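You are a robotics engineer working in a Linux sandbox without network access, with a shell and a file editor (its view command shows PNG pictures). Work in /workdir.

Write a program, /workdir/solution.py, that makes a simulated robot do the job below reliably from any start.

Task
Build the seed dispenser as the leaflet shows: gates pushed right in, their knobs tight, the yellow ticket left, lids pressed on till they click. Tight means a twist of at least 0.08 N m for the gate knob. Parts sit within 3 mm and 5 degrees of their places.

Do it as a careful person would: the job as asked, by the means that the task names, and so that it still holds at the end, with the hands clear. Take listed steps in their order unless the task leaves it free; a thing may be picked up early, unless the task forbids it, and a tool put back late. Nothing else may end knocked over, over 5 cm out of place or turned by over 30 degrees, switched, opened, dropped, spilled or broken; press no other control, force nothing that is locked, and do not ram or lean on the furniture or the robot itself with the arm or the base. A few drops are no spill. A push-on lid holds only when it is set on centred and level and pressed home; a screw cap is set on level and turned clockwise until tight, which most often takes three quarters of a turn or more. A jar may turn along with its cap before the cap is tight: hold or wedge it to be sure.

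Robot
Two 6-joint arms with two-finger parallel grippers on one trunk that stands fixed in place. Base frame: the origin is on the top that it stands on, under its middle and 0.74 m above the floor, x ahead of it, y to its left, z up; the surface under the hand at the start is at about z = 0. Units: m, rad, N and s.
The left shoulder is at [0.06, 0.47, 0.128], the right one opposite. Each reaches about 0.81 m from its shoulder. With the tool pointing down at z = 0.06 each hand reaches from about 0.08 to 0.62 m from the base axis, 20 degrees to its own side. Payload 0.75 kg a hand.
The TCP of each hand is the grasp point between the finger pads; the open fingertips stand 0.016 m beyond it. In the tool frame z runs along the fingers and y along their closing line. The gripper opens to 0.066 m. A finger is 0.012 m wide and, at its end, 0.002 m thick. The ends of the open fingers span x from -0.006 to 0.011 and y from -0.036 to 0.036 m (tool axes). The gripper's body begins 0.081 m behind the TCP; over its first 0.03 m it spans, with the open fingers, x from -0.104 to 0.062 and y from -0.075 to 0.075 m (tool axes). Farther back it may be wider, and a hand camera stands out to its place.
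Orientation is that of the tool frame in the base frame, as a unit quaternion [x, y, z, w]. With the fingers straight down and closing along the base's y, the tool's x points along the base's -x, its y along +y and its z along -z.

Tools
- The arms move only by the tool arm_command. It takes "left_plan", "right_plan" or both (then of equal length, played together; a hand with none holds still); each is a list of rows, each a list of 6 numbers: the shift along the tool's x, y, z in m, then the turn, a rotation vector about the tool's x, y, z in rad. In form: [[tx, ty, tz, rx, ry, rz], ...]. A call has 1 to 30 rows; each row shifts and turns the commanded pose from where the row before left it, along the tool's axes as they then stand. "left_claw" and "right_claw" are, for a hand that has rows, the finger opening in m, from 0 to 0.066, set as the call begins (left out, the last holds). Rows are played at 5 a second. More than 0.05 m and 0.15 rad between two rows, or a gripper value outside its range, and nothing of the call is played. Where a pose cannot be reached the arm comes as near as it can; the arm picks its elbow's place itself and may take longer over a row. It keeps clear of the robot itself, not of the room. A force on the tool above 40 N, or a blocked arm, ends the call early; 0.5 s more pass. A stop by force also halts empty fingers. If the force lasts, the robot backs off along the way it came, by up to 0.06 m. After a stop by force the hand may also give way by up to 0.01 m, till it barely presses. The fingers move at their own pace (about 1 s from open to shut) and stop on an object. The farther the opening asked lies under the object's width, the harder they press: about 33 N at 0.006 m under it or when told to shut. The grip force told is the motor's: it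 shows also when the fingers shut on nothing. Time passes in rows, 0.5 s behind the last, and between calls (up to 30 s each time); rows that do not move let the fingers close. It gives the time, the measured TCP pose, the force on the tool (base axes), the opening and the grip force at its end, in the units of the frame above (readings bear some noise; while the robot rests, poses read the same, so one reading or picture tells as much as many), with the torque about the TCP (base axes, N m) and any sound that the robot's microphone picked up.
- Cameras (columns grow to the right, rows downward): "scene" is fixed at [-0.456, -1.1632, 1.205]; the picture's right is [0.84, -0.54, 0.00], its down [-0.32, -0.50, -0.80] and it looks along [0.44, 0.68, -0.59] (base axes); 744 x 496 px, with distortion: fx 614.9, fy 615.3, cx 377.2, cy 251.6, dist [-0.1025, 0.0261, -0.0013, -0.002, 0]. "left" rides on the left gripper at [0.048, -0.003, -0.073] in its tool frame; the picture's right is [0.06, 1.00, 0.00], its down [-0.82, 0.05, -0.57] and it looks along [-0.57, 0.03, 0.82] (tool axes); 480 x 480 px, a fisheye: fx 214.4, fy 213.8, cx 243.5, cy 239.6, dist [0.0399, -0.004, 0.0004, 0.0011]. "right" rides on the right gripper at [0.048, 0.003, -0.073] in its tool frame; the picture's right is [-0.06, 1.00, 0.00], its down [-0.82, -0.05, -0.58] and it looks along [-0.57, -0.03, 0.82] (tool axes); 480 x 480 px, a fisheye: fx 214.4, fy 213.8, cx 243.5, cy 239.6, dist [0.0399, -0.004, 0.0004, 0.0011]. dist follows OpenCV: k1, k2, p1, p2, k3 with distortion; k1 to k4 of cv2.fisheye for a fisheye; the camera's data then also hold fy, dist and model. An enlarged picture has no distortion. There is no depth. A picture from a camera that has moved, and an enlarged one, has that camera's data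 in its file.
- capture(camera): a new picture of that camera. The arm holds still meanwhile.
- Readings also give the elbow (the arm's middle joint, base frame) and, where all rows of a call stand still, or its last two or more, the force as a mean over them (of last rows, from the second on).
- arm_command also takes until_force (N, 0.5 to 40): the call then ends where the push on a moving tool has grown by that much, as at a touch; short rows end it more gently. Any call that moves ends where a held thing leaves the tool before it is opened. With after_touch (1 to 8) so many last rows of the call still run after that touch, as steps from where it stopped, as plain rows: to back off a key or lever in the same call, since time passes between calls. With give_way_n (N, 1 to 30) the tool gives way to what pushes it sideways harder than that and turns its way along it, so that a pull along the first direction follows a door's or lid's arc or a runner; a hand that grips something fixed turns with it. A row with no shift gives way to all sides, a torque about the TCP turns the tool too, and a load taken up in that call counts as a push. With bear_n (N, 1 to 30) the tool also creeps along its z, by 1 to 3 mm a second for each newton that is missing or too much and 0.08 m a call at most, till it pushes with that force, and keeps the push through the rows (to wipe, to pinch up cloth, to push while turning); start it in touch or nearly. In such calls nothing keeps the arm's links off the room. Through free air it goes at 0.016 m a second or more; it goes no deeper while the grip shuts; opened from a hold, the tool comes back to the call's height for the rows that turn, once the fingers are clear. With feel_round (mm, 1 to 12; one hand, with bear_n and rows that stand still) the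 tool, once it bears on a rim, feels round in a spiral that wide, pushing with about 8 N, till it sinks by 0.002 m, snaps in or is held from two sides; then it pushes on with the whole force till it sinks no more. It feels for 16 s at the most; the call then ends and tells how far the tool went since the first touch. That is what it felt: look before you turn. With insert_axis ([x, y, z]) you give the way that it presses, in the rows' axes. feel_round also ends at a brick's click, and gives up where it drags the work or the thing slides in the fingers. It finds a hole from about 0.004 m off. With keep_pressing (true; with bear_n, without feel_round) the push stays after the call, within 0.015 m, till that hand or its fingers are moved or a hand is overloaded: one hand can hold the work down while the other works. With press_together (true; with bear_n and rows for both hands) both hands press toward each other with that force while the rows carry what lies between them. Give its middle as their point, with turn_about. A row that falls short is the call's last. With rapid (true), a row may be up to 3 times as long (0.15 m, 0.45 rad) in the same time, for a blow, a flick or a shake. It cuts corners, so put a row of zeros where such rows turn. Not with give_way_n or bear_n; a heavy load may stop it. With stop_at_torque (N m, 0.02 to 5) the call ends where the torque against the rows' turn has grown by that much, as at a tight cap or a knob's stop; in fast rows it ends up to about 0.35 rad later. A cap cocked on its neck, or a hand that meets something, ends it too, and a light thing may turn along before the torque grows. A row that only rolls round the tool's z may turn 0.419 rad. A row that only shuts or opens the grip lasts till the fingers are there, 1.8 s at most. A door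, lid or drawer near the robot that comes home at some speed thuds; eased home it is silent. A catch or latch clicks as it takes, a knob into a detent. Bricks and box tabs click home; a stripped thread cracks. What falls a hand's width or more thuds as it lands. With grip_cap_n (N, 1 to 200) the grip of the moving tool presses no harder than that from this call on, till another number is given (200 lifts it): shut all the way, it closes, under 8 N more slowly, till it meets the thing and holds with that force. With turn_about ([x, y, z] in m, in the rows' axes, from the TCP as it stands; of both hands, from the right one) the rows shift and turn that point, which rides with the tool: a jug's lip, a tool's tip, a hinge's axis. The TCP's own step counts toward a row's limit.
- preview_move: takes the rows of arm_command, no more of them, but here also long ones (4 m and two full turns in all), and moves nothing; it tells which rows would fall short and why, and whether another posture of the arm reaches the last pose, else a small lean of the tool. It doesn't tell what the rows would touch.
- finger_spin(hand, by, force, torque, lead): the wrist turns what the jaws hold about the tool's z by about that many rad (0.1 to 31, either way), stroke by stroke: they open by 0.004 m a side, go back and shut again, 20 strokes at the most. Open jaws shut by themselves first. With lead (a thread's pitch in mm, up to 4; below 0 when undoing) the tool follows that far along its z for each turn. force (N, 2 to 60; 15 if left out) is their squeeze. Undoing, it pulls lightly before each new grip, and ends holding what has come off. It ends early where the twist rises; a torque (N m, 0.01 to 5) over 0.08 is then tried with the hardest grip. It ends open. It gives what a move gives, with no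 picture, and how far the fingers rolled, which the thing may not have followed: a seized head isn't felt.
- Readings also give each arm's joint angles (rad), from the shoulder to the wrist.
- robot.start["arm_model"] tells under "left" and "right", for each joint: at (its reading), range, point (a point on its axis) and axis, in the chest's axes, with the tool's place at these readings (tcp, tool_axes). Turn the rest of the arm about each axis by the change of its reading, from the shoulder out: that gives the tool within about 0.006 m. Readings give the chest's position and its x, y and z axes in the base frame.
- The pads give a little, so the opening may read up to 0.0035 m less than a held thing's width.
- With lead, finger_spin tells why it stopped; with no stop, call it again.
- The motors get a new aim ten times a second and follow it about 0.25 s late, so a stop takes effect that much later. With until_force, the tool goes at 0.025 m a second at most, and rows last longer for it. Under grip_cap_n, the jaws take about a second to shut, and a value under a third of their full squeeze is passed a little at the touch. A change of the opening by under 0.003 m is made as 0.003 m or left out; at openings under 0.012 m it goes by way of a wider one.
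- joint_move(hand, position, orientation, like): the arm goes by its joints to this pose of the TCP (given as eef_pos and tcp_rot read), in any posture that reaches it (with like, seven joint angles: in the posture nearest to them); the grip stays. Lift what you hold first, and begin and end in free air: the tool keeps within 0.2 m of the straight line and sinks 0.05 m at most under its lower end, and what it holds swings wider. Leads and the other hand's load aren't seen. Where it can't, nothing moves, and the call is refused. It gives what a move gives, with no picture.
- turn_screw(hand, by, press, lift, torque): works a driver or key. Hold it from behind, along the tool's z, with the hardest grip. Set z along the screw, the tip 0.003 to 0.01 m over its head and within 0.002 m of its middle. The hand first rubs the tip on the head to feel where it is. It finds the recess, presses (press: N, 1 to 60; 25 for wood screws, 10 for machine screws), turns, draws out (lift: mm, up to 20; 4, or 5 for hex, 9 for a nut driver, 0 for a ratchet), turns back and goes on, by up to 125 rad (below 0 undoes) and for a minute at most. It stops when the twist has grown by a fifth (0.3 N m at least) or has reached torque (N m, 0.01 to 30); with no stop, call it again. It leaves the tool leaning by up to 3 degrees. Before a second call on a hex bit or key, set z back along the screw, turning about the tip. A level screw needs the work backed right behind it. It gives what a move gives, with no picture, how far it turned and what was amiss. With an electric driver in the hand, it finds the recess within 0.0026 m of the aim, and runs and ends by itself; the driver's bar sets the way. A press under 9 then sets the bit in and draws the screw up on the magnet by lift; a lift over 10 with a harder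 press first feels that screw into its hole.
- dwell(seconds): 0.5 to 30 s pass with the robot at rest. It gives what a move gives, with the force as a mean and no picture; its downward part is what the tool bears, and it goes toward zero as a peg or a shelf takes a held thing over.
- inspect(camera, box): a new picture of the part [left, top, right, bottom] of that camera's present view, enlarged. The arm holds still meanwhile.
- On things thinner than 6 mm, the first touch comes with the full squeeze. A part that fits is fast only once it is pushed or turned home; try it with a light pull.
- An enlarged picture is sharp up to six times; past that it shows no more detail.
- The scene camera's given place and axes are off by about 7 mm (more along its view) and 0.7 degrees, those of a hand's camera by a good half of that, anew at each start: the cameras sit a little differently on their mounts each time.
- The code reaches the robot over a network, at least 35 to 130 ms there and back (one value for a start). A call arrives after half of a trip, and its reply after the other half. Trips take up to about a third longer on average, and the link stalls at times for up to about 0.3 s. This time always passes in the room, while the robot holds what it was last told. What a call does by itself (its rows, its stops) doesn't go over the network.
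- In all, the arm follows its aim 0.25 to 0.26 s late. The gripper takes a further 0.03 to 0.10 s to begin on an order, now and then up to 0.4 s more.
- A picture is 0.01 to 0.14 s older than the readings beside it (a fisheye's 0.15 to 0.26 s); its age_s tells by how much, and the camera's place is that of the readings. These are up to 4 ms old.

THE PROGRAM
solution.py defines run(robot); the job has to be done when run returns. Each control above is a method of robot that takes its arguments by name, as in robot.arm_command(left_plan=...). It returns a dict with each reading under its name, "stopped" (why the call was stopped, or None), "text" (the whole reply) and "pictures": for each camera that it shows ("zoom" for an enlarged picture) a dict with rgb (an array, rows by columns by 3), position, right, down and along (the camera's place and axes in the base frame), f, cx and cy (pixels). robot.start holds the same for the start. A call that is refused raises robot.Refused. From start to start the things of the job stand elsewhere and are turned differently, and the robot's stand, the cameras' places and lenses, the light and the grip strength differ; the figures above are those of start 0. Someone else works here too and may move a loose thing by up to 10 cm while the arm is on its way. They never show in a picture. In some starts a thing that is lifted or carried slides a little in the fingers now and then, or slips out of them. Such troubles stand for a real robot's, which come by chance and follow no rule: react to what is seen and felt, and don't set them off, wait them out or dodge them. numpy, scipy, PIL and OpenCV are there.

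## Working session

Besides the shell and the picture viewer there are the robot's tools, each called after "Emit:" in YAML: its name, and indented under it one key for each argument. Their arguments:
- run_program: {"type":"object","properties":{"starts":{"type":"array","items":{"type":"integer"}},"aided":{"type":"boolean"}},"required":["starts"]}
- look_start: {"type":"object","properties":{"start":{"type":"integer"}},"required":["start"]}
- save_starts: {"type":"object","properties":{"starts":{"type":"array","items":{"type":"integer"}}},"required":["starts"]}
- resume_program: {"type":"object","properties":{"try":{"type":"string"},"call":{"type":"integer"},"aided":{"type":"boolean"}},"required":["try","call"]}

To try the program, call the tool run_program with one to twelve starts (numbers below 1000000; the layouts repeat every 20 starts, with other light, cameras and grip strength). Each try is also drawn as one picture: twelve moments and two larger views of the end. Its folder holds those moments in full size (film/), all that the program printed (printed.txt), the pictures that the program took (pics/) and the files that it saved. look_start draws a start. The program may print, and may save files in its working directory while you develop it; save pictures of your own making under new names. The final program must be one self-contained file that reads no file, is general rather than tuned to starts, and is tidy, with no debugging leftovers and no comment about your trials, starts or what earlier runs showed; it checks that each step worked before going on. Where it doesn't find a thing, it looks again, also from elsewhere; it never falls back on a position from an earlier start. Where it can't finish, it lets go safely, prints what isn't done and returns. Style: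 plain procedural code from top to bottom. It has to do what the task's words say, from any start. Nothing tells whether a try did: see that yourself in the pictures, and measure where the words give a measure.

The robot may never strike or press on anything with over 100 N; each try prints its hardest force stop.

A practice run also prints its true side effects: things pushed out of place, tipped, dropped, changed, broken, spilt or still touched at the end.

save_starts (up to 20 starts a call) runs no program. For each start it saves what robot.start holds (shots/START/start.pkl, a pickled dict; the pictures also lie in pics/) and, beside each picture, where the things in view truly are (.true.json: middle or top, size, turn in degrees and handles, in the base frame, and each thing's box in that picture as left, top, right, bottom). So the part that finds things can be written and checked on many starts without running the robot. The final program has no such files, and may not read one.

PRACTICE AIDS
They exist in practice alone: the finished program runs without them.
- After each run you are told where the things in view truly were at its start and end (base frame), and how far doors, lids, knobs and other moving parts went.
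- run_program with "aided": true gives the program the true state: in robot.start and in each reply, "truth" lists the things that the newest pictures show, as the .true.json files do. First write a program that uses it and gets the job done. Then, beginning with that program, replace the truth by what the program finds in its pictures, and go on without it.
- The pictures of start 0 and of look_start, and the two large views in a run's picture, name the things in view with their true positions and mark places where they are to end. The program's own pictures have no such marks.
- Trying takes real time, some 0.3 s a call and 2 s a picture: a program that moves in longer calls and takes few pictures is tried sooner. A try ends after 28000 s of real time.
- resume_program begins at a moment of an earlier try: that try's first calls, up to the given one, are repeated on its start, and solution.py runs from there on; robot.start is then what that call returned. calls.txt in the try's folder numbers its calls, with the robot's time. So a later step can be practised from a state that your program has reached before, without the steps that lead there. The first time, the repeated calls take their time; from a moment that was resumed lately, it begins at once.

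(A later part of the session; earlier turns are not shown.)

Emit:
run_program:
  starts: [0,1,2,3,4,5,6,7,8,10]
  aided: true

```text
start 0: the program ran to its end; ended at 437 s after 307 calls; force stops 0; side effects: none; picture: runs/043_start0/film.png
truly, at the start (base frame, m): dispenser foot middle [0.37, 0.15, 0.018], turned -90.0 degrees; bin bracket middle [0.219, 0.327, 0.024], turned -83.0 degrees; spill pan middle [0.371, 0.329, 0.009], turned 3.0 degrees; spill grid middle [0.535, 0.311, 0.007], turned -89.0 degrees; side panel middle [0.351, 0.528, 0.062], turned -90.0 degrees; spout housing middle [0.309, 0.002, 0.032], turned -99.0 degrees; slide gate middle [0.208, 0.193, 0.014], turned -90.0 degrees; seed hopper middle [0.413, -0.013, 0.058], turned -86.0 degrees; hopper pane middle [0.436, -0.228, 0.037], turned -75.0 degrees; chia price ticket middle [0.36, -0.249, 0.029], turned -75.0 degrees; side panel middle [0.351, 0.48, 0.062], turned -90.0 degrees; spout housing middle [0.301, -0.083, 0.032], turned -80.0 degrees; slide gate middle [0.213, 0.119, 0.014], turned -101.0 degrees; seed hopper middle [0.404, -0.105, 0.058], turned -93.0 degrees; hopper pane middle [0.475, -0.217, 0.037], turned -75.0 degrees; flax price ticket middle [0.399, -0.238, 0.029], turned -75.0 degrees
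truly, at the end (base frame, m): dispenser foot middle [0.37, 0.15, 0.018], turned -90.0 degrees; bin bracket middle [0.219, 0.327, 0.024], turned -83.0 degrees; spill pan middle [0.37, 0.15, 0.021], turned -90.0 degrees; spill grid middle [0.535, 0.311, 0.007], turned -89.0 degrees; side panel middle [0.37, 0.234, 0.068], turned -90.0 degrees; spout housing middle [0.309, 0.002, 0.032], turned -99.0 degrees; slide gate middle [0.208, 0.193, 0.014], turned -90.0 degrees; seed hopper middle [0.413, -0.013, 0.058], turned -86.0 degrees; hopper pane middle [0.436, -0.228, 0.037], turned -75.0 degrees; chia price ticket middle [0.36, -0.249, 0.029], turned -75.0 degrees; side panel middle [0.37, 0.066, 0.068], turned 90.0 degrees; spout housing middle [0.301, -0.083, 0.032], turned -80.0 degrees; slide gate middle [0.213, 0.119, 0.014], turned -101.0 degrees; seed hopper middle [0.404, -0.105, 0.058], turned -93.0 degrees; hopper pane middle [0.475, -0.217, 0.037], turned -75.0 degrees; flax price ticket middle [0.399, -0.238, 0.029], turned -75.0 degrees
[84] Trouble: forced drop of panel 2.
[181] Trouble: forced drop of panel 1.
[307] 3 of 3 parts are mounted.
[307] END mounted 3 real 898 cpu 74

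start 1: the program ran to its end; ended at 436 s after 324 calls; force stops 0; side effects: none; picture: runs/043_start1/film.png
truly, at the start (base frame, m): dispenser foot middle [0.421, 0.105, 0.018], turned -88.0 degrees; bin bracket middle [0.247, 0.308, 0.024], turned -114.0 degrees; spill pan middle [0.415, 0.282, 0.009], turned 0.0 degrees; spill grid middle [0.6, 0.226, 0.007], turned -109.0 degrees; side panel middle [0.451, 0.434, 0.062], turned -67.0 degrees; spout housing middle [0.361, -0.05, 0.032], turned -80.0 degrees; slide gate middle [0.273, 0.138, 0.014], turned -105.0 degrees; seed hopper middle [0.489, -0.049, 0.058], turned -91.0 degrees; hopper pane middle [0.449, -0.253, 0.037], turned -86.0 degrees; chia price ticket middle [0.37, -0.258, 0.029], turned -86.0 degrees; side panel middle [0.469, 0.39, 0.062], turned -67.0 degrees; spout housing middle [0.367, -0.147, 0.032], turned -98.0 degrees; slide gate middle [0.268, 0.064, 0.014], turned -90.0 degrees; seed hopper middle [0.469, -0.141, 0.058], turned -96.0 degrees; hopper pane middle [0.489, -0.25, 0.037], turned -86.0 degrees; flax price ticket middle [0.41, -0.256, 0.029], turned -86.0 degrees
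truly, at the end (base frame, m): dispenser foot middle [0.421, 0.105, 0.018], turned -88.0 degrees; bin bracket middle [0.247, 0.308, 0.024], turned -114.0 degrees; spill pan middle [0.421, 0.104, 0.021], turned 92.0 degrees; spill grid middle [0.6, 0.226, 0.007], turned -109.0 degrees; side panel middle [0.424, 0.021, 0.068], turned -88.0 degrees; spout housing middle [0.361, -0.05, 0.032], turned -80.0 degrees; slide gate middle [0.273, 0.138, 0.014], turned -105.0 degrees; seed hopper middle [0.489, -0.049, 0.058], turned -91.0 degrees; hopper pane middle [0.449, -0.253, 0.037], turned -86.0 degrees; chia price ticket middle [0.37, -0.258, 0.029], turned -86.0 degrees; side panel middle [0.418, 0.189, 0.068], turned -88.0 degrees; spout housing middle [0.367, -0.147, 0.032], turned -98.0 degrees; slide gate middle [0.268, 0.064, 0.014], turned -90.0 degrees; seed hopper middle [0.469, -0.141, 0.058], turned -96.0 degrees; hopper pane middle [0.489, -0.25, 0.037], turned -86.0 degrees; flax price ticket middle [0.41, -0.256, 0.029], turned -86.0 degrees
[85] Trouble: forced drop of panel 1.
[199] Trouble: forced drop of panel 2.
[324] 3 of 3 parts are mounted.
[324] END mounted 3 real 893 cpu 72

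start 2: the program ran to its end; ended at 355 s after 262 calls; force stops 0; side effects: none; picture: runs/043_start2/film.png
truly, at the start (base frame, m): dispenser foot middle [0.42, 0.1, 0.018], turned -90.0 degrees; bin bracket middle [0.217, 0.297, 0.024], turned -75.0 degrees; spill pan middle [0.413, 0.296, 0.009], turned -2.0 degrees; spill grid middle [0.569, 0.258, 0.007], turned -85.0 degrees; side panel middle [0.507, 0.441, 0.062], turned -95.0 degrees; spout housing middle [0.349, -0.063, 0.032], turned -82.0 degrees; slide gate middle [0.251, 0.133, 0.014], turned -74.0 degrees; seed hopper middle [0.453, -0.06, 0.058], turned -93.0 degrees; hopper pane middle [0.473, -0.278, 0.037], turned -77.0 degrees; chia price ticket middle [0.396, -0.296, 0.029], turned -77.0 degrees; side panel middle [0.503, 0.393, 0.062], turned -95.0 degrees; spout housing middle [0.352, -0.179, 0.032], turned -81.0 degrees; slide gate middle [0.264, 0.056, 0.014], turned -93.0 degrees; seed hopper middle [0.468, -0.144, 0.058], turned -80.0 degrees; flax price ticket middle [0.435, -0.287, 0.029], turned -77.0 degrees; gate knob middle [0.228, -0.232, 0.01], turned -113.0 degrees
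truly, at the end (base frame, m): dispenser foot middle [0.42, 0.1, 0.018], turned -90.0 degrees; bin bracket middle [0.217, 0.297, 0.024], turned -75.0 degrees; spill pan middle [0.42, 0.1, 0.021], turned 90.0 degrees; spill grid middle [0.569, 0.258, 0.007], turned -85.0 degrees; side panel middle [0.42, 0.184, 0.068], turned -90.0 degrees; spout housing middle [0.349, -0.063, 0.032], turned -82.0 degrees; slide gate middle [0.251, 0.133, 0.014], turned -74.0 degrees; seed hopper middle [0.453, -0.06, 0.058], turned -93.0 degrees; hopper pane middle [0.473, -0.278, 0.037], turned -77.0 degrees; chia price ticket middle [0.396, -0.296, 0.029], turned -77.0 degrees; side panel middle [0.42, 0.016, 0.068], turned 90.0 degrees; spout housing middle [0.352, -0.179, 0.032], turned -81.0 degrees; slide gate middle [0.264, 0.056, 0.014], turned -93.0 degrees; seed hopper middle [0.468, -0.144, 0.058], turned -80.0 degrees; hopper pane middle [0.512, -0.269, 0.037], turned -77.0 degrees; flax price ticket middle [0.435, -0.287, 0.029], turned -77.0 degrees
[84] Trouble: forced drop of panel 2.
[159] Trouble: forced drop of panel 1.
[262] 3 of 3 parts are mounted.
[262] END mounted 3 real 737 cpu 56

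start 3: the program ran to its end; ended at 349 s after 261 calls; force stops 0; side effects: none; picture: runs/043_start3/film.png
truly, at the start (base frame, m): dispenser foot middle [0.423, 0.11, 0.018], turned -85.0 degrees; bin bracket middle [0.218, 0.288, 0.024], turned -95.0 degrees; spill pan middle [0.416, 0.289, 0.009], turned -4.0 degrees; spill grid middle [0.634, 0.26, 0.007], turned -87.0 degrees; side panel middle [0.46, 0.427, 0.062], turned -90.0 degrees; spout housing middle [0.387, -0.058, 0.032], turned -110.0 degrees; slide gate middle [0.272, 0.151, 0.014], turned -89.0 degrees; seed hopper middle [0.521, -0.053, 0.058], turned -107.0 degrees; hopper pane middle [0.487, -0.246, 0.037], turned -92.0 degrees; chia price ticket middle [0.408, -0.243, 0.029], turned -92.0 degrees; side panel middle [0.46, 0.379, 0.062], turned -90.0 degrees; spout housing middle [0.397, -0.154, 0.032], turned -101.0 degrees; slide gate middle [0.222, 0.083, 0.014], turned -99.0 degrees; seed hopper middle [0.508, -0.15, 0.058], turned -104.0 degrees; hopper pane middle [0.527, -0.248, 0.037], turned -92.0 degrees; flax price ticket middle [0.448, -0.245, 0.029], turned -92.0 degrees
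truly, at the end (base frame, m): dispenser foot middle [0.423, 0.11, 0.018], turned -85.0 degrees; bin bracket middle [0.218, 0.288, 0.024], turned -95.0 degrees; spill pan middle [0.423, 0.109, 0.021], turned 95.0 degrees; spill grid middle [0.634, 0.26, 0.007], turned -87.0 degrees; side panel middle [0.415, 0.193, 0.068], turned -85.0 degrees; spout housing middle [0.387, -0.058, 0.032], turned -110.0 degrees; slide gate middle [0.272, 0.151, 0.014], turned -89.0 degrees; seed hopper middle [0.521, -0.053, 0.058], turned -107.0 degrees; hopper pane middle [0.487, -0.246, 0.037], turned -92.0 degrees; chia price ticket middle [0.408, -0.243, 0.029], turned -92.0 degrees; side panel middle [0.43, 0.026, 0.068], turned -85.0 degrees; spout housing middle [0.397, -0.154, 0.032], turned -101.0 degrees; slide gate middle [0.222, 0.083, 0.014], turned -99.0 degrees; seed hopper middle [0.508, -0.15, 0.058], turned -104.0 degrees; hopper pane middle [0.527, -0.248, 0.037], turned -92.0 degrees; flax price ticket middle [0.448, -0.245, 0.029], turned -92.0 degrees
[83] Trouble: forced drop of panel 2.
[157] Trouble: forced drop of panel 1.
[261] 3 of 3 parts are mounted.
[261] END mounted 3 real 696 cpu 54

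start 4: the program ran to its end; ended at 397 s after 297 calls; force stops 0; side effects: none; picture: runs/043_start4/film.png
truly, at the start (base frame, m): dispenser foot middle [0.421, 0.096, 0.018], turned -86.0 degrees; bin bracket middle [0.201, 0.285, 0.024], turned -73.0 degrees; spill pan middle [0.426, 0.278, 0.009], turned -3.0 degrees; spill grid middle [0.611, 0.258, 0.007], turned -102.0 degrees; side panel middle [0.441, 0.438, 0.062], turned -55.0 degrees; spout housing middle [0.372, -0.06, 0.032], turned -86.0 degrees; slide gate middle [0.244, 0.139, 0.014], turned -86.0 degrees; seed hopper middle [0.506, -0.075, 0.058], turned -87.0 degrees; hopper pane middle [0.471, -0.252, 0.037], turned -82.0 degrees; chia price ticket middle [0.393, -0.262, 0.029], turned -82.0 degrees; side panel middle [0.468, 0.399, 0.062], turned -55.0 degrees; spout housing middle [0.361, -0.158, 0.032], turned -87.0 degrees; slide gate middle [0.217, 0.069, 0.014], turned -103.0 degrees; seed hopper middle [0.488, -0.163, 0.058], turned -86.0 degrees; hopper pane middle [0.511, -0.246, 0.037], turned -82.0 degrees; flax price ticket middle [0.433, -0.257, 0.029], turned -82.0 degrees
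truly, at the end (base frame, m): dispenser foot middle [0.421, 0.096, 0.018], turned -86.0 degrees; bin bracket middle [0.201, 0.285, 0.024], turned -73.0 degrees; spill pan middle [0.421, 0.096, 0.021], turned 94.0 degrees; spill grid middle [0.611, 0.258, 0.007], turned -102.0 degrees; side panel middle [0.428, 0.012, 0.068], turned -86.0 degrees; spout housing middle [0.372, -0.06, 0.032], turned -86.0 degrees; slide gate middle [0.244, 0.139, 0.014], turned -86.0 degrees; seed hopper middle [0.506, -0.075, 0.058], turned -87.0 degrees; hopper pane middle [0.471, -0.252, 0.037], turned -82.0 degrees; chia price ticket middle [0.393, -0.262, 0.029], turned -82.0 degrees; side panel middle [0.415, 0.18, 0.068], turned -86.0 degrees; spout housing middle [0.361, -0.158, 0.032], turned -87.0 degrees; slide gate middle [0.217, 0.069, 0.014], turned -103.0 degrees; seed hopper middle [0.488, -0.163, 0.058], turned -86.0 degrees; hopper pane middle [0.511, -0.246, 0.037], turned -82.0 degrees; flax price ticket middle [0.433, -0.257, 0.029], turned -82.0 degrees
[83] Trouble: forced drop of panel 1.
[197] Trouble: forced drop of panel 2.
[297] 3 of 3 parts are mounted.
[297] END mounted 3 real 828 cpu 64

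start 5: the program ran to its end; ended at 446 s after 322 calls; force stops 0; side effects: none; picture: runs/043_start5/film.png
truly, at the start (base frame, m): dispenser foot middle [0.421, 0.096, 0.018], turned -93.0 degrees; bin bracket middle [0.251, 0.342, 0.024], turned -92.0 degrees; spill pan middle [0.408, 0.277, 0.009], turned -2.0 degrees; spill grid middle [0.586, 0.233, 0.007], turned -107.0 degrees; side panel middle [0.522, 0.418, 0.062], turned -94.0 degrees; spout housing middle [0.365, -0.07, 0.032], turned -73.0 degrees; slide gate middle [0.241, 0.158, 0.014], turned -69.0 degrees; seed hopper middle [0.49, -0.063, 0.058], turned -89.0 degrees; hopper pane middle [0.472, -0.247, 0.037], turned -95.0 degrees; chia price ticket middle [0.393, -0.239, 0.029], turned -95.0 degrees; side panel middle [0.518, 0.37, 0.062], turned -94.0 degrees; spout housing middle [0.382, -0.154, 0.032], turned -93.0 degrees; slide gate middle [0.281, 0.079, 0.014], turned -93.0 degrees; seed hopper middle [0.483, -0.158, 0.058], turned -88.0 degrees; hopper pane middle [0.511, -0.251, 0.037], turned -95.0 degrees; flax price ticket middle [0.433, -0.243, 0.029], turned -95.0 degrees
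truly, at the end (base frame, m): dispenser foot middle [0.421, 0.096, 0.018], turned -93.0 degrees; bin bracket middle [0.24, 0.313, 0.024], turned -91.0 degrees; spill pan middle [0.421, 0.095, 0.021], turned 87.0 degrees; spill grid middle [0.586, 0.233, 0.007], turned -107.0 degrees; side panel middle [0.417, 0.012, 0.068], turned 87.0 degrees; spout housing middle [0.365, -0.07, 0.032], turned -73.0 degrees; slide gate middle [0.241, 0.158, 0.014], turned -69.0 degrees; seed hopper middle [0.49, -0.063, 0.058], turned -89.0 degrees; hopper pane middle [0.472, -0.247, 0.037], turned -95.0 degrees; chia price ticket middle [0.393, -0.239, 0.029], turned -95.0 degrees; side panel middle [0.425, 0.18, 0.068], turned -93.0 degrees; spout housing middle [0.382, -0.154, 0.032], turned -93.0 degrees; slide gate middle [0.281, 0.079, 0.014], turned -93.0 degrees; seed hopper middle [0.483, -0.158, 0.058], turned -88.0 degrees; hopper pane middle [0.511, -0.251, 0.037], turned -95.0 degrees; flax price ticket middle [0.433, -0.243, 0.029], turned -95.0 degrees
[83] Trouble: forced drop of panel 1.
[185] Trouble: forced drop of panel 2.
[199] Trouble: no hand can take the panel.
[322] 3 of 3 parts are mounted.
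[322] END mounted 3 real 883 cpu 84

start 6: the program ran to its end; ended at 398 s after 293 calls; force stops 0; side effects: none; picture: runs/043_start6/film.png
truly, at the start (base frame, m): dispenser foot middle [0.408, 0.106, 0.018], turned -90.0 degrees; bin bracket middle [0.214, 0.308, 0.024], turned -79.0 degrees; spill pan middle [0.374, 0.296, 0.009], turned -2.0 degrees; spill grid middle [0.565, 0.258, 0.007], turned -87.0 degrees; side panel middle [0.427, 0.453, 0.062], turned -85.0 degrees; spout housing middle [0.364, -0.074, 0.032], turned -89.0 degrees; slide gate middle [0.261, 0.144, 0.014], turned -94.0 degrees; seed hopper middle [0.489, -0.064, 0.058], turned -81.0 degrees; hopper pane middle [0.478, -0.273, 0.037], turned -86.0 degrees; chia price ticket middle [0.4, -0.278, 0.029], turned -86.0 degrees; side panel middle [0.432, 0.405, 0.062], turned -85.0 degrees; spout housing middle [0.355, -0.173, 0.032], turned -75.0 degrees; slide gate middle [0.268, 0.07, 0.014], turned -85.0 degrees; seed hopper middle [0.462, -0.166, 0.058], turned -72.0 degrees; hopper pane middle [0.518, -0.271, 0.037], turned -86.0 degrees; flax price ticket middle [0.44, -0.276, 0.029], turned -86.0 degrees
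truly, at the end (base frame, m): dispenser foot middle [0.408, 0.106, 0.018], turned -90.0 degrees; bin bracket middle [0.214, 0.308, 0.024], turned -79.0 degrees; spill pan middle [0.408, 0.106, 0.021], turned 90.0 degrees; spill grid middle [0.565, 0.258, 0.007], turned -87.0 degrees; side panel middle [0.408, 0.022, 0.068], turned -90.0 degrees; spout housing middle [0.364, -0.074, 0.032], turned -89.0 degrees; slide gate middle [0.261, 0.144, 0.014], turned -94.0 degrees; seed hopper middle [0.489, -0.064, 0.058], turned -81.0 degrees; hopper pane middle [0.478, -0.273, 0.037], turned -86.0 degrees; chia price ticket middle [0.4, -0.278, 0.029], turned -86.0 degrees; side panel middle [0.408, 0.19, 0.068], turned -90.0 degrees; spout housing middle [0.355, -0.173, 0.032], turned -75.0 degrees; slide gate middle [0.268, 0.07, 0.014], turned -85.0 degrees; seed hopper middle [0.462, -0.166, 0.058], turned -72.0 degrees; hopper pane middle [0.518, -0.271, 0.037], turned -86.0 degrees; flax price ticket middle [0.44, -0.276, 0.029], turned -86.0 degrees
[83] Trouble: forced drop of panel 1.
[180] Trouble: forced drop of panel 2.
[293] 3 of 3 parts are mounted.
[293] END mounted 3 real 797 cpu 61

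start 7: the program ran to its end; ended at 630 s after 236 calls; force stops 0; side effects: none; picture: runs/043_start7/film.png
truly, at the start (base frame, m): dispenser foot middle [0.416, 0.114, 0.018], turned -93.0 degrees; bin bracket middle [0.248, 0.326, 0.024], turned -82.0 degrees; spill pan middle [0.415, 0.282, 0.009], turned 0.0 degrees; spill grid middle [0.611, 0.245, 0.007], turned -84.0 degrees; side panel middle [0.496, 0.422, 0.062], turned -93.0 degrees; spout housing middle [0.374, -0.059, 0.032], turned -113.0 degrees; slide gate middle [0.233, 0.16, 0.014], turned -95.0 degrees; seed hopper middle [0.502, -0.045, 0.058], turned -83.0 degrees; hopper pane middle [0.514, -0.279, 0.037], turned -82.0 degrees; chia price ticket middle [0.436, -0.29, 0.029], turned -82.0 degrees; side panel middle [0.493, 0.374, 0.062], turned -93.0 degrees; spout housing middle [0.358, -0.176, 0.032], turned -94.0 degrees; slide gate middle [0.227, 0.085, 0.014], turned -79.0 degrees; seed hopper middle [0.499, -0.143, 0.058], turned -108.0 degrees; hopper pane middle [0.554, -0.273, 0.037], turned -82.0 degrees; flax price ticket middle [0.476, -0.285, 0.029], turned -82.0 degrees
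truly, at the end (base frame, m): dispenser foot middle [0.416, 0.114, 0.018], turned -93.0 degrees; bin bracket middle [0.246, 0.325, 0.024], turned -80.0 degrees; spill pan middle [0.415, 0.282, 0.009], turned 0.0 degrees; spill grid middle [0.611, 0.245, 0.007], turned -84.0 degrees; side panel middle [0.345, 0.48, 0.006], turned -92.0 degrees; spout housing middle [0.374, -0.059, 0.032], turned -113.0 degrees; slide gate middle [0.233, 0.16, 0.014], turned -95.0 degrees; seed hopper middle [0.502, -0.045, 0.058], turned -83.0 degrees; hopper pane middle [0.514, -0.279, 0.037], turned -82.0 degrees; chia price ticket middle [0.436, -0.29, 0.029], turned -82.0 degrees; side panel middle [0.492, 0.374, 0.062], turned -93.0 degrees; spout housing middle [0.358, -0.176, 0.032], turned -94.0 degrees; slide gate middle [0.227, 0.085, 0.014], turned -79.0 degrees; seed hopper middle [0.499, -0.143, 0.058], turned -108.0 degrees; hopper pane middle [0.554, -0.273, 0.037], turned -82.0 degrees; flax price ticket middle [0.476, -0.285, 0.029], turned -82.0 degrees
[84] Trouble: forced drop of panel 1.
[108] Trouble: no hand can take the panel.
[128] Trouble: no hand can take the panel.
[148] Trouble: no hand can take the panel.
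[168] Trouble: no hand can take the panel.
[198] Trouble: no hand can take the panel.
[210] Trouble: no hand can take the panel.
[222] Trouble: no hand can take the panel.
[235] Trouble: no hand can take the panel.
[236] Not done: the right panel.
[236] Not done: the left panel.
[236] Not done: the pan.
[236] 0 of 3 parts are mounted.
[236] END mounted 0 real 1206 cpu 311

start 8: the program ran to its end; ended at 549 s after 285 calls; force stops 0; side effects: none; picture: runs/043_start8/film.png
truly, at the start (base frame, m): dispenser foot middle [0.422, 0.113, 0.018], turned -89.0 degrees; bin bracket middle [0.238, 0.296, 0.024], turned -71.0 degrees; spill pan middle [0.426, 0.298, 0.009], turned -2.0 degrees; spill grid middle [0.601, 0.259, 0.007], turned -107.0 degrees; side panel middle [0.424, 0.463, 0.062], turned -91.0 degrees; spout housing middle [0.366, -0.041, 0.032], turned -86.0 degrees; slide gate middle [0.235, 0.147, 0.014], turned -90.0 degrees; seed hopper middle [0.463, -0.062, 0.058], turned -90.0 degrees; hopper pane middle [0.479, -0.27, 0.037], turned -73.0 degrees; chia price ticket middle [0.404, -0.292, 0.029], turned -73.0 degrees; side panel middle [0.423, 0.415, 0.062], turned -91.0 degrees; spout housing middle [0.369, -0.129, 0.032], turned -84.0 degrees; slide gate middle [0.249, 0.069, 0.014], turned -93.0 degrees; seed hopper middle [0.47, -0.142, 0.058], turned -83.0 degrees; hopper pane middle [0.518, -0.258, 0.037], turned -73.0 degrees; flax price ticket middle [0.442, -0.281, 0.029], turned -73.0 degrees
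truly, at the end (base frame, m): dispenser foot middle [0.422, 0.113, 0.018], turned -89.0 degrees; bin bracket middle [0.238, 0.296, 0.024], turned -71.0 degrees; spill pan middle [0.426, 0.298, 0.009], turned -2.0 degrees; spill grid middle [0.601, 0.259, 0.007], turned -107.0 degrees; side panel middle [0.423, 0.029, 0.068], turned -89.0 degrees; spout housing middle [0.366, -0.041, 0.032], turned -86.0 degrees; slide gate middle [0.235, 0.147, 0.014], turned -90.0 degrees; seed hopper middle [0.463, -0.062, 0.058], turned -90.0 degrees; hopper pane middle [0.479, -0.27, 0.037], turned -73.0 degrees; chia price ticket middle [0.404, -0.292, 0.029], turned -73.0 degrees; side panel middle [0.434, 0.275, 0.02], turned 88.0 degrees; spout housing middle [0.369, -0.129, 0.032], turned -84.0 degrees; slide gate middle [0.249, 0.069, 0.014], turned -93.0 degrees; seed hopper middle [0.47, -0.142, 0.058], turned -83.0 degrees; hopper pane middle [0.518, -0.258, 0.037], turned -73.0 degrees; flax price ticket middle [0.442, -0.281, 0.029], turned -73.0 degrees
[88] Trouble: forced drop of panel 1.
[186] Trouble: forced drop of panel 2.
[200] Trouble: no hand can take the panel.
[212] Trouble: no hand can take the panel.
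[224] Trouble: no hand can take the panel.
[236] Trouble: no hand can take the panel.
[248] Trouble: no hand can take the panel.
[260] Trouble: no hand can take the panel.
[272] Trouble: no hand can take the panel.
[284] Trouble: no hand can take the panel.
[285] Not done: the left panel.
[285] Not done: the pan.
[285] 1 of 3 parts are mounted.
[285] END mounted 1 real 1064 cpu 209

start 10: the program ran to its end; ended at 632 s after 235 calls; force stops 0; side effects: none; picture: runs/043_start10/film.png
truly, at the start (base frame, m): dispenser foot middle [0.368, 0.16, 0.018], turned -87.0 degrees; bin bracket middle [0.212, 0.401, 0.024], turned -98.0 degrees; spill pan middle [0.361, 0.344, 0.009], turned -3.0 degrees; spill grid middle [0.502, 0.356, 0.007], turned -94.0 degrees; side panel middle [0.465, 0.513, 0.062], turned -84.0 degrees; spout housing middle [0.306, -0.014, 0.032], turned -78.0 degrees; slide gate middle [0.19, 0.222, 0.014], turned -60.0 degrees; seed hopper middle [0.422, 0.01, 0.058], turned -87.0 degrees; hopper pane middle [0.369, -0.194, 0.037], turned -98.0 degrees; chia price ticket middle [0.291, -0.183, 0.029], turned -98.0 degrees; side panel middle [0.47, 0.465, 0.062], turned -84.0 degrees; spout housing middle [0.309, -0.094, 0.032], turned -90.0 degrees; slide gate middle [0.191, 0.123, 0.014], turned -90.0 degrees; seed hopper middle [0.427, -0.087, 0.058], turned -80.0 degrees; hopper pane middle [0.409, -0.199, 0.037], turned -98.0 degrees; flax price ticket middle [0.331, -0.189, 0.029], turned -98.0 degrees
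truly, at the end (base frame, m): dispenser foot middle [0.368, 0.16, 0.018], turned -87.0 degrees; bin bracket middle [0.212, 0.401, 0.024], turned -98.0 degrees; spill pan middle [0.361, 0.344, 0.009], turned -3.0 degrees; spill grid middle [0.502, 0.356, 0.007], turned -94.0 degrees; side panel middle [0.624, 0.469, 0.006], turned -171.0 degrees; spout housing middle [0.306, -0.014, 0.032], turned -78.0 degrees; slide gate middle [0.19, 0.222, 0.014], turned -60.0 degrees; seed hopper middle [0.422, 0.01, 0.058], turned -87.0 degrees; hopper pane middle [0.369, -0.194, 0.037], turned -98.0 degrees; chia price ticket middle [0.291, -0.183, 0.029], turned -98.0 degrees; side panel middle [0.468, 0.465, 0.062], turned -83.0 degrees; spout housing middle [0.309, -0.094, 0.032], turned -90.0 degrees; slide gate middle [0.191, 0.123, 0.014], turned -90.0 degrees; seed hopper middle [0.427, -0.087, 0.058], turned -80.0 degrees; hopper pane middle [0.409, -0.199, 0.037], turned -98.0 degrees; flax price ticket middle [0.331, -0.189, 0.029], turned -98.0 degrees
[83] Trouble: forced drop of panel 1.
[129] Trouble: no hand can take the panel.
[141] Trouble: no hand can take the panel.
[152] Trouble: no hand can take the panel.
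[164] Trouble: no hand can take the panel.
[176] Trouble: no hand can take the panel.
[195] Trouble: the panel is not where it was.
[218] Trouble: no hand can take the panel.
[233] Trouble: the panel is not where it was.
[235] Not done: the right panel.
[235] Not done: the left panel.
[235] Not done: the pan.
[235] 0 of 3 parts are mounted.
[235] END mounted 0 real 1235 cpu 302
```

```bash
cd /workdir; for n in 0 1 2 3 4 5 6 7 8 10; do echo "== $n"; grep -E "DROPPED|FOUND|BY EDGE (True|False)|GRASP|PUT|MAKE|PRINT Trouble|opening" runs/043_start$n/log.txt | grep -v "pan grip" | cut -c1-110 | awk '!s[$3$4$5$6$7$8]++' | head -16; done
```

```text
== 0
[66 87s] GRASP left panel 2 grip [ 0.  0. 98.] yaw 0 tilt 0 [347. 483.   6.   0.  -0.  -0.]
[77 98s]   opening 11.1 grip 32.8
[81 103s] DROPPED panel 2 from [423. 295.  65.   1.   1.  -0.] opening 0.021
[84 106s] PRINT Trouble: forced drop of panel 2.
[97 132s] FOUND panel 2 [284. 410.  16.  88.  14.  87.]
[108 159s]   opening 18.6 grip 32.5
[110 162s] BY EDGE True
[110 162s] PUT left panel 2 [ 320.  420.    0.    0.    0. -150.]
[130 190s]   opening 11.1 grip 32.9
[164 229s] GRASP left panel 1 grip [ 0.  0. 98.] yaw 0 tilt 0 [347. 531.   6.   0.  -0.   0.]
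[174 242s]   opening 11.1 grip 33.1
[178 247s] DROPPED panel 1 from [390. 326.  53.   0.  -0.   0.] opening 0.021
[194 274s] FOUND panel 1 [397. 307.  24. -90.  -0.   9.]
[208 304s]   opening 17.7 grip 33.2
[210 307s] PUT left panel 1 [320. 420.   0.   0.   0. 180.]
[274 390s]   opening 2.4 grip 33.0
== 1
[66 84s] GRASP left panel 1 grip [  0.   0. 100.] yaw 0 tilt 30 [454. 435.   6.   0.  -0.  23.]
[78 96s]   opening 11.1 grip 33.1
[82 101s] DROPPED panel 1 from [387. 440. 137.  -2.  -2.  25.] opening 0.0211
[85 104s] PRINT Trouble: forced drop of panel 1.
[98 131s] FOUND panel 1 [ 561.  513.   44.   36.   90. -116.]
[109 153s]   opening 11.1 grip 33.5
[111 155s] PUT left panel 1 [ 160.  120.  112. -180.    0. -180.]
[182 235s] GRASP left panel 2 grip [ 0.  0. 98.] yaw 0 tilt 0 [472. 390.   6.   0.  -0.  23.]
[192 247s]   opening 11.1 grip 33.3
[196 252s] DROPPED panel 2 from [442. 237.  52.  -0.   0.   7.] opening 0.0211
[212 278s] FOUND panel 2 [338. 218.  37. -94. -15. -74.]
[223 303s]   opening 14.9 grip 33.5
[225 306s] BY EDGE True
[225 306s] PUT left panel 2 [300. 440.   0.   0.   0.   0.]
[245 330s]   opening 11.1 grip 32.8
[291 390s]   opening 2.4 grip 32.6
== 2
[66 83s] GRASP left panel 2 grip [ 0.  0. 99.] yaw 0 tilt 20 [505. 392.   6.  -0.  -0.  -5.]
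[77 95s]   opening 11.0 grip 32.0
[81 101s] DROPPED panel 2 from [486. 149.  87.  -0.   1.  -4.] opening 0.0212
[84 104s] PRINT Trouble: forced drop of panel 2.
[97 130s] FOUND panel 2 [ 346.  214.   45.  -67.  -89. -117.]
[109 154s]   opening 11.0 grip 31.6
[142 195s] GRASP left panel 1 grip [ 0.  0. 98.] yaw 0 tilt 0 [508. 440.   6.  -0.  -0.  -5.]
[156 213s] DROPPED panel 1 from [482. 307.  51.   0.   0.  -3.] opening 0.0212
[172 239s] FOUND panel 1 [498. 360.   0.  -0.   0. 176.]
[183 257s]   opening 11.0 grip 32.1
[228 309s]   opening 2.3 grip 31.9
== 3
[66 86s] GRASP left panel 2 grip [  0.   0. 100.] yaw 0 tilt 30 [460. 375.   6.   0.  -0.   0.]
[76 96s]   opening 11.2 grip 33.1
[80 102s] DROPPED panel 2 from [490. 253.  60.   0.   3.   0.] opening 0.0211
[83 105s] PRINT Trouble: forced drop of panel 2.
[96 131s] FOUND panel 2 [449. 306. 124. 179. -16.  -1.]
[107 149s]   opening 11.2 grip 32.9
[140 187s] GRASP left panel 1 grip [ 0.  0. 98.] yaw 0 tilt 0 [459. 423.   6.   0.  -0.  -0.]
[150 200s]   opening 11.2 grip 32.6
[154 204s] DROPPED panel 1 from [454. 295.  50.   0.  -0.   2.] opening 0.0211
[170 231s] FOUND panel 1 [460. 349.   0.   0.   0.   1.]
[226 302s]   opening 2.3 grip 33.6
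== 4
[66 84s] GRASP left panel 1 grip [  0.   0. 100.] yaw 0 tilt 30 [438. 434.   6.   0.   0.  34.]
[76 95s]   opening 11.1 grip 27.3
[80 100s] DROPPED panel 1 from [386. 412. 136.  -2.  -1.  34.] opening 0.0213
[83 104s] PRINT Trouble: forced drop of panel 1.
[96 130s] FOUND panel 1 [326. 495.   7.  77.  -1.  41.]
[107 158s]   opening 18.6 grip 26.6
[109 161s] BY EDGE True
[109 161s] PUT left panel 1 [300. 360.   0.   0.   0. 150.]
[129 186s]   opening 11.1 grip 27.0
[180 237s] GRASP left panel 2 grip [ 0.  0. 98.] yaw 0 tilt 0 [465. 394.   6.   0.  -0.  34.]
[190 250s]   opening 11.1 grip 26.9
[194 255s] DROPPED panel 2 from [435. 219.  56.   0.  -0.  10.] opening 0.0213
[210 282s] FOUND panel 2 [413. 252.   0.   0.  -0.  15.]
[263 350s]   opening 2.4 grip 27.2
== 5
[66 83s] GRASP left panel 1 grip [ 0.  0. 99.] yaw 0 tilt 20 [519. 422.   6.   0.  -0.  -4.]
[76 94s]   opening 11.1 grip 33.1
[80 100s] DROPPED panel 1 from [477. 364. 150.  -0.  -0.  -4.] opening 0.021
[83 103s] PRINT Trouble: forced drop of panel 1.
[96 128s] FOUND panel 1 [418. 414.  45. -41.  90. 139.]
[107 150s]   opening 11.1 grip 33.5
[109 152s] PUT left panel 1 [360. 360.   0.   0.   0.   0.]
[132 188s]   opening 11.1 grip 32.8
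[166 228s] GRASP left panel 2 grip [ 0.  0. 98.] yaw 0 tilt 0 [512. 373.   6.   0.  -0.  -4.]
[182 246s] DROPPED panel 2 from [427. 186.  57.  -0.  -0.  -2.] opening 0.021
[198 272s] FOUND panel 2 [341. 283.   6.  84.  -3.  92.]
[199 272s] BY EDGE False
[199 272s] MAKE ROOM panel 2
[199 272s] PRINT Trouble: no hand can take the panel.
[210 312s] FOUND panel 2 [442. 205.   0.  -0.   0. 177.]
[223 333s]   opening 11.1 grip 33.2
== 6
[66 82s] GRASP left panel 1 grip [ 0.  0. 99.] yaw 0 tilt 20 [435. 443.   6.   0.  -0.   4.]
[76 92s]   opening 11.2 grip 32.2
[80 98s] DROPPED panel 1 from [382. 444. 123.  -0.  -1.   4.] opening 0.0211
[83 101s] PRINT Trouble: forced drop of panel 1.
[96 126s] FOUND panel 1 [ 340.  441.   45.  141.  -90. -137.]
[107 147s]   opening 11.2 grip 33.5
[109 149s] PUT left panel 1 [160. 100. 112. 180.   0. 150.]
[130 183s]   opening 11.2 grip 32.9
[163 223s] GRASP left panel 2 grip [ 0.  0. 98.] yaw 0 tilt 0 [434. 396.   6.   0.  -0.   5.]
[173 235s]   opening 11.2 grip 32.7
[177 241s] DROPPED panel 2 from [414. 184.  56.  -0.   0.  -1.] opening 0.0211
[193 268s] FOUND panel 2 [417. 207.  -0.   0.  -0.   0.]
[206 288s]   opening 11.2 grip 33.1
[255 345s]   opening 2.3 grip 33.5
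== 7
[67 83s] GRASP left panel 1 grip [ 0.  0. 99.] yaw 0 tilt 20 [501. 420.   6.   0.  -0.  -3.]
[77 94s]   opening 11.2 grip 27.1
[81 100s] DROPPED panel 1 from [463. 364. 149.  -1.  -0.  -3.] opening 0.0213
[84 103s] PRINT Trouble: forced drop of panel 1.
[107 171s] FOUND panel 1 [470. 279.  14.  96.  -1. -91.]
[108 171s] BY EDGE False
[108 171s] MAKE ROOM panel 1
[108 171s] PRINT Trouble: no hand can take the panel.
[127 242s] FOUND panel 1 [476. 280.   9.  94.  -0. -91.]
[147 314s] FOUND panel 1 [482. 280.   3.  90.   0. -90.]
[167 385s] FOUND panel 1 [481. 280.   3.  90.   0. -90.]
[197 498s] FOUND panel 1 [234. 399.  22.  91.  -7.   9.]
[209 536s] FOUND panel 1 [ 401.  461.    8.   90.   -0. -110.]
[234 610s] FOUND panel 1 [ 296.  499.    8.  -90.   -0. -110.]
== 8
[71 94s] GRASP left panel 1 grip [ 0.  0. 99.] yaw 0 tilt 20 [422. 464.   6.   0.  -0.  -1.]
[81 105s]   opening 11.0 grip 32.6
[85 111s] DROPPED panel 1 from [370. 451. 140.  -0.  -1.  -1.] opening 0.0211
[88 114s] PRINT Trouble: forced drop of panel 1.
[101 140s] FOUND panel 1 [334. 469.  46.  75. -90. -76.]
[112 162s]   opening 11.0 grip 33.1
[114 164s] PUT left panel 1 [120. 120. 112. 180.   0.  60.]
[137 200s]   opening 11.0 grip 32.7
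[169 241s] GRASP left panel 2 grip [ 0.  0. 98.] yaw 0 tilt 0 [420. 416.   6.  -0.  -0.  -1.]
[179 253s]   opening 11.0 grip 32.8
[183 259s] DROPPED panel 2 from [421. 201.  57.  -0.   0.   0.] opening 0.0211
[199 287s] FOUND panel 2 [433. 331.  10. -80.  -0. 179.]
[200 287s] BY EDGE False
[200 287s] MAKE ROOM panel 2
[200 287s] PRINT Trouble: no hand can take the panel.
[223 359s] FOUND panel 2 [432. 219.  30. 100.  -0. 179.]
== 10
[66 86s] GRASP left panel 1 grip [ 0.  0. 98.] yaw 0 tilt 0 [472. 509.   6.   0.  -0.   6.]
[76 97s]   opening 11.2 grip 26.4
[80 102s] DROPPED panel 1 from [435. 484. 160.   0.  -1.   5.] opening 0.0211
[83 106s] PRINT Trouble: forced drop of panel 1.
[128 276s] FOUND panel 1 [318. 343.   8.  90.   0.  86.]
[129 276s] BY EDGE False
[129 276s] MAKE ROOM panel 1
[129 276s] PRINT Trouble: no hand can take the panel.
[140 312s] FOUND panel 1 [417. 338.  12.  93.   1. -92.]
[151 346s] FOUND panel 1 [419. 342.  11.  92.   1. -93.]
[163 384s] FOUND panel 1 [409. 348.  22.  96.   3. -91.]
[175 419s] FOUND panel 1 [292. 352.  20. -88.   0. -93.]
[192 476s] FOUND panel 1 [296. 342.  10. -81.  -2. -98.]
[195 495s] PRINT Trouble: the panel is not where it was.
[217 564s] FOUND panel 1 [412. 334.  13.  90.  -8. -94.]
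[229 600s] FOUND panel 1 [407. 346.  25.  90.   0. -94.]
```

```bash
cd /workdir; for n in 5 7 10; do echo "== $n"; grep -E "STRAY|EXAMINE|FOUND|TRUTH" runs/043_start$n/log.txt | cut -c1-150 | head -$((n==5?16:22)); done; grep -n "LIKENESS" src/*.py | head -3; sed -n 1,60p src/h_find.py
```

```text
== 5
[92 113s] STRAY #76 panel 1 [470. 365.  -4.] 0.12 ['0.79/0.79 [362. 421.  47.] [91. 82. 90.]', '0.78/0.78 [362. 421.  47.] [-90.  82.  89.]', '0.63/0.
[94 118s] STRAY #77 panel 1 [362. 421.  -4.] 0.04 ['0.77/0.77 [363. 415.  45.] [138.  88. -43.]', '0.77/0.77 [363. 415.  45.] [-42.  88. -43.]', '0.77
[96 128s] STRAY #82 panel 1 [362. 421.  -4.] 0.04 ['0.70/0.70 [362. 415.  45.] [-123.  -90.  -58.]', '0.70/0.70 [362. 415.  45.] [ 45. -90. -45.]', '0
[96 128s] EXAMINE True
[96 128s] FOUND panel 1 [418. 414.  45. -41.  90. 139.]
[97 128s] TRUTH panel 1 [362. 415.  45.] tilt 89 yaw 48 [{'centre': [0.366, 0.414, 0.045], 'yaw': -91.0, 'tilt': 90}]
[194 260s] STRAY #123 panel 2 [428. 184.  -2.] 0.12 ['0.39/0.38 [381. 267.  19.] [ 98.  -2. 180.]', '0.39/0.37 [377. 268.  11.] [88.  1. -1.]', '0.38/
[196 264s] STRAY #126 panel 2 [381. 267.  -2.] 0.04 ['0.37/0.36 [382. 278.  58.] [61. -5. 89.]', '0.37/0.36 [382. 278.  57.] [-62.   5. -91.]', '0.37/
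[198 272s] STRAY #130 panel 2 [381. 267.  -2.] 0.04 ['0.47/0.47 [399. 284.  10.] [84. -3. 91.]', '0.38/0.36 [396. 289.  14.] [ 95.  -1. -92.]', '0.38/
[198 272s] EXAMINE True
[198 272s] FOUND panel 2 [341. 283.   6.  84.  -3.  92.]
[199 272s] TRUTH panel 2 [397. 285.  12.] tilt 83 yaw 1 [{'centre': [0.444, 0.202, 0.056], 'yaw': -93.0, 'tilt': 0}]
[206 296s] STRAY #138 panel 2 [397. 285.  92.] 0.12 ['0.41/0.41 [443. 204.  54.] [ 1.  1. -3.]', '0.42/0.41 [444. 204.  53.] [ -1.  -0. 177.]', '0.35/
[208 301s] STRAY #142 panel 2 [443. 204.  92.] 0.04 ['0.41/0.41 [443. 203.  56.] [  1.   1. 177.]', '0.41/0.41 [443. 203.  56.] [-1. -1. -3.]', '0.43/
[210 312s] STRAY #149 panel 2 [443. 204.  92.] 0.04 ['0.79/0.79 [442. 205.  56.] [ 0. -0. -3.]', '0.79/0.79 [442. 205.  56.] [ -0.   0. 177.]', '0.69/
[210 312s] EXAMINE True
== 7
[93 113s] STRAY #77 panel 1 [457. 365.  -3.] 0.12 ['0.35/0.29 [488. 380.  29.] [85.  6. 87.]', '0.35/0.26 [450. 408.  50.] [  1.  -4. 178.]', '0.34/0.
[95 117s] STRAY #79 panel 1 [488. 380.  -3.] 0.04 ['0.35/0.31 [500. 373.  45.] [-50.  88. -54.]', '0.33/0.30 [499. 373.  46.] [ 64. -88. 113.]', '0.33
[97 126s] STRAY #83 panel 1 [488. 380.  -3.] 0.04 ['0.38/0.18 [498. 372.  41.] [-113.  -19.  -93.]', '0.26/0.16 [488. 390.  51.] [ -58.  -33. -103.]',
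[97 126s] EXAMINE False
[99 137s] STRAY #85 panel 1 [450. 408.  -3.] 0.04 ['0.51/0.41 [487. 398.  39.] [110.  59. -76.]', '0.38/0.36 [486. 382.  31.] [89.  1. 87.]', '0.39/0.
[101 147s] STRAY #89 panel 1 [450. 408.  -3.] 0.04 ['0.44/0.41 [485. 386.  35.] [ 67.  -1. 177.]', '0.25/0.22 [492. 399.  35.] [-65. -18. -93.]', '0.2
[101 147s] EXAMINE False
[103 157s] STRAY #96 panel 1 [457. 365.  -3.] 0.12 ['0.32/0.29 [412. 304.  33.] [86. -4. 93.]', '0.32/0.29 [412. 304.  33.] [ 94.   4. -87.]', '0.32/0
[105 161s] STRAY #100 panel 1 [412. 304.  -3.] 0.04 ['0.34/0.34 [401. 301.  44.] [ 80. -13.  98.]', '0.34/0.34 [407. 296.  34.] [ 98.  10. -84.]', '0.
[107 171s] STRAY #104 panel 1 [412. 304.  -3.] 0.04 ['0.51/0.51 [415. 280.   8.] [85.  1. 89.]', '0.49/0.49 [399. 279.  18.] [81. -0. 90.]', '0.49/0.4
[107 171s] EXAMINE True
[107 171s] FOUND panel 1 [470. 279.  14.  96.  -1. -91.]
[108 171s] TRUTH panel 1 [414. 280.   8.] tilt 96 yaw -181 [{'centre': [0.492, 0.374, 0.062], 'yaw': -93.0, 'tilt': 0}]
[115 196s] STRAY #112 panel 1 [414. 280. -91.] 0.12 ['0.30/0.30 [507. 158.  55.] [ 3.  2. 87.]', '0.30/0.30 [507. 158.  55.] [ -3.  -2. -93.]', '0.27/
[117 200s] STRAY #116 panel 1 [507. 158. -91.] 0.04 ['0.31/0.30 [533. 119.  23.] [ 97.  -3. -93.]', '0.31/0.30 [533. 119.  23.] [83.  3. 87.]', '0.32/
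[119 210s] STRAY #118 panel 1 [507. 158. -91.] 0.04 ['0.37/0.35 [492. 132.  45.] [105. -84. -17.]', '0.38/0.35 [492. 133.  45.] [-98. -84.   5.]', '0.
[119 210s] EXAMINE False
[121 220s] STRAY #120 panel 1 [533. 291. -91.] 0.04 ['0.23/0.23 [519. 328.  71.] [173. -45. -14.]', '0.23/0.23 [519. 328.  71.] [-173.   45.  166.]', 
[121 220s] EXAMINE False
[123 228s] STRAY #127 panel 1 [414. 280. -91.] 0.12 ['0.44/0.44 [427. 285.   8.] [ 89.  -1. -91.]', '0.44/0.44 [427. 285.   8.] [91.  1. 89.]', '0.37/
[125 232s] STRAY #132 panel 1 [427. 285. -91.] 0.04 ['0.38/0.36 [411. 298.  35.] [86. -5. 92.]', '0.37/0.36 [411. 298.  35.] [ 94.   4. -88.]', '0.35/
[127 242s] STRAY #136 panel 1 [427. 285. -91.] 0.04 ['0.61/0.55 [416. 281.   5.] [83.  1. 88.]', '0.64/0.54 [417. 281.   7.] [ 95.  -0. -91.]', '0.54/
== 10
[92 116s] STRAY #73 panel 1 [436. 482.   5.] 0.12 ['0.41/0.37 [555. 399.  76.] [  2.  -0. -21.]', '0.31/0.29 [543. 403.  75.] [  3.   3. -19.]', '0.31
[94 121s] STRAY #75 panel 1 [555. 399.   5.] 0.04 ['0.30/0.28 [522. 403.  49.] [-106.   87.   70.]', '0.28/0.26 [525. 402.  48.] [-150.  -85.  -35.]',
[96 131s] STRAY #77 panel 1 [555. 399.   5.] 0.04 ['0.35/0.25 [514. 421.  62.] [ 128.  -43. -133.]', '0.31/0.25 [554. 432.  56.] [-29.  24.  86.]', '0
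[96 131s] EXAMINE False
[98 144s] STRAY #79 panel 1 [421. 498.   5.] 0.04 ['0.44/0.32 [461. 484.  37.] [-110.  -61.  114.]', '0.33/0.29 [463. 480.  24.] [87.  0. 96.]', '0.33
[100 156s] STRAY #82 panel 1 [421. 498.   5.] 0.04 ['0.41/0.38 [428. 488.  30.] [-87.   1.  93.]', '0.41/0.38 [428. 488.  30.] [ 87.  -1. -87.]', '0.3
[100 156s] EXAMINE False
[102 167s] STRAY #89 panel 1 [436. 482.   5.] 0.12 ['0.54/0.49 [554. 479.  77.] [-7. 13. 67.]', '0.54/0.47 [554. 479.  77.] [   7.  -13. -113.]', '0.5
[104 172s] STRAY #92 panel 1 [554. 479.   5.] 0.04 ['0.52/0.52 [581. 470.  36.] [73.  2. 96.]', '0.51/0.51 [581. 470.  35.] [-73.  -1. -83.]', '0.51/0
[106 180s] STRAY #93 panel 1 [554. 479.   5.] 0.04 ['0.46/0.43 [514. 457.  62.] [-61.  41. -70.]', '0.46/0.43 [514. 457.  63.] [119.  41. -70.]', '0.4
[106 180s] EXAMINE False
[108 190s] STRAY #95 panel 1 [555. 411.   5.] 0.04 ['0.46/0.31 [584. 453.  63.] [-138.   87.  142.]', '0.46/0.31 [584. 453.  62.] [ 43.  87. 142.]', '
[110 200s] STRAY #96 panel 1 [555. 411.   5.] 0.04 ['0.33/0.33 [569. 413.  56.] [-160.    6.  -80.]', '0.32/0.32 [570. 405.  56.] [-20.   7.  96.]', '
[110 200s] EXAMINE False
[112 210s] STRAY #103 panel 1 [306. 482.   5.] 0.12 ['0.28/0.28 [424. 595.  56.] [-1.  1. 31.]', '0.28/0.28 [424. 595.  56.] [   1.   -1. -149.]', '0.
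[114 214s] STRAY #105 panel 1 [424. 595.   5.] 0.04 ['0.30/0.30 [454. 556.  67.] [ 28. -39.  18.]', '0.28/0.28 [454. 557.  68.] [ 151.   37. -163.]', 
[116 222s] STRAY #106 panel 1 [424. 595.   5.] 0.04 ['0.31/0.28 [442. 545.  27.] [64.  4.  7.]', '0.25/0.25 [449. 544.  42.] [-113.  -23.    1.]', '0.
[116 222s] EXAMINE False
[118 232s] STRAY #108 panel 1 [429. 498.   5.] 0.04 ['0.45/0.38 [463. 480.  41.] [-109.  -56.  112.]', '0.35/0.33 [464. 467.  30.] [ 90.  -1. -84.]', 
[120 242s] STRAY #111 panel 1 [429. 498.   5.] 0.04 ['0.32/0.29 [450. 478.  49.] [-70. -23.  17.]', '0.32/0.26 [449. 480.  53.] [-104.   39. -151.]', 
[120 242s] EXAMINE False
[122 254s] STRAY #118 panel 1 [436. 352.   5.] 0.12 ['0.46/0.35 [506. 433.  45.] [ 11.  -2. 100.]', '0.34/0.34 [346. 353.   7.] [ 90.   1. 176.]', '0.
src/h_find.py:9:LIKENESS = {"foot": 0.44, "block": 0.5, "panel": 0.5, "pan": 0.55, "grid": 0.38, "bracket": 0.41, "spout": 0.44, "gate": 0.5,
src/h_find.py:72:        if not names or found["match"] < LIKENESS[kind] - 0.1 or overlaps(model, found["pose"], ()):
src/h_find.py:76:        if again["match"] > LIKENESS[kind] and again["count"] > 40:
# ---------------------------------------------------------------- finding the parts

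# Where the search for each kind begins, counted from the foot (x, y, yaw), and how far it is likely turned from that.
SEARCH = {"pan": (-0.02, 0.2, 95, 45), "bracket": (-0.22, 0.16, 0, 45), "grid": (0.18, 0.15, 0, 45),
          "block": (0.06, 0.32, 0, 45), "gate": (-0.18, 0, 0, 45), "spout": (-0.05, -0.22, 0, 40),
          "hopper": (0.06, -0.22, 0, 35), "rack": (0.02, -0.36, 0, 40), "lid": (-0.2, -0.15, 0, 45),
          "knob": (-0.2, -0.25, 0, 15)}
# The share of its edges that a part has to show to count as found. Plain shapes fit false places more easily.
LIKENESS = {"foot": 0.44, "block": 0.5, "panel": 0.5, "pan": 0.55, "grid": 0.38, "bracket": 0.41, "spout": 0.44, "gate": 0.5,
            "knob": 0.46, "hopper": 0.38, "rack": 0.35, "pane": 0.5, "ticket": 0.55, "lid": 0.52}
ON_TABLE = spread((30, 30, 0.2), (0.1, 0.1, 15))


def level(T):
    return pose(T[0, 3], T[1, 3], 0, yaw_of(T))


def anchor(view, but=(), most=3):
    """Corrects the arm's errors by the known things that fill most of a picture."""
    back, shown = inv(where(view["hand"] + " camera")), []
    for name in state.things:
        if state.parent[name] is None and name not in but:
            model = MODELS[kind_of(name)]
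            X = carry(back @ where(name), model["points"])
            uv = project(view, X)
            inside = (X[:, 2] > 0.02) & (uv > 0).all(1) & (uv < 480).all(1)
            if inside.mean() > 0.6:
                shown.append((inside.mean() * radius_of(model), name))
    for _, name in sorted(shown, reverse=True)[:most]:
        sense(view, with_contents(name), spread(0.4, 0.3))


def nearer_hand(point):
    return "left" if point[1] > 0.02 else "right"


def look_over(centre, reach, height, attempt=0, hand=None, farthest=0.36):
    """A picture of a square of the table."""
    hand = hand or nearer_hand(centre)
    target = np.array([centre[0], centre[1], 0.3 * height])
    poses = viewpoints(hand, target, min(farthest, 2.2 * reach + 0.7 * height), 10 + 25 * (attempt % 2))
    if not poses:
        park(other_hand(hand))
        poses = viewpoints(hand, target, 0.3, 30)
    if not poses:
        return None
    travel(hand, poses[min(2 * attempt, len(poses) - 1)], claw=None if held_in(hand) else 0.066)
    return photograph(hand, np.array(slab(centre[0], centre[1], 2 * reach, 2 * reach, 0, 0.3 * height)), 0.0)


def enter(name, T):
    """Adds a thing that stands on the table, and what it holds, to the known things."""
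    believe(name, None, level(T), ON_TABLE)
    state.things.append(name)
    for inner, U in CONTENTS.get(name, ()):
        believe(inner, name, U, spread((0.5, 0.5, 0.3), (1.2, 1.2, 0.5)))
        state.things.append(inner)


def search(names, around, turns, attempt=0):
```

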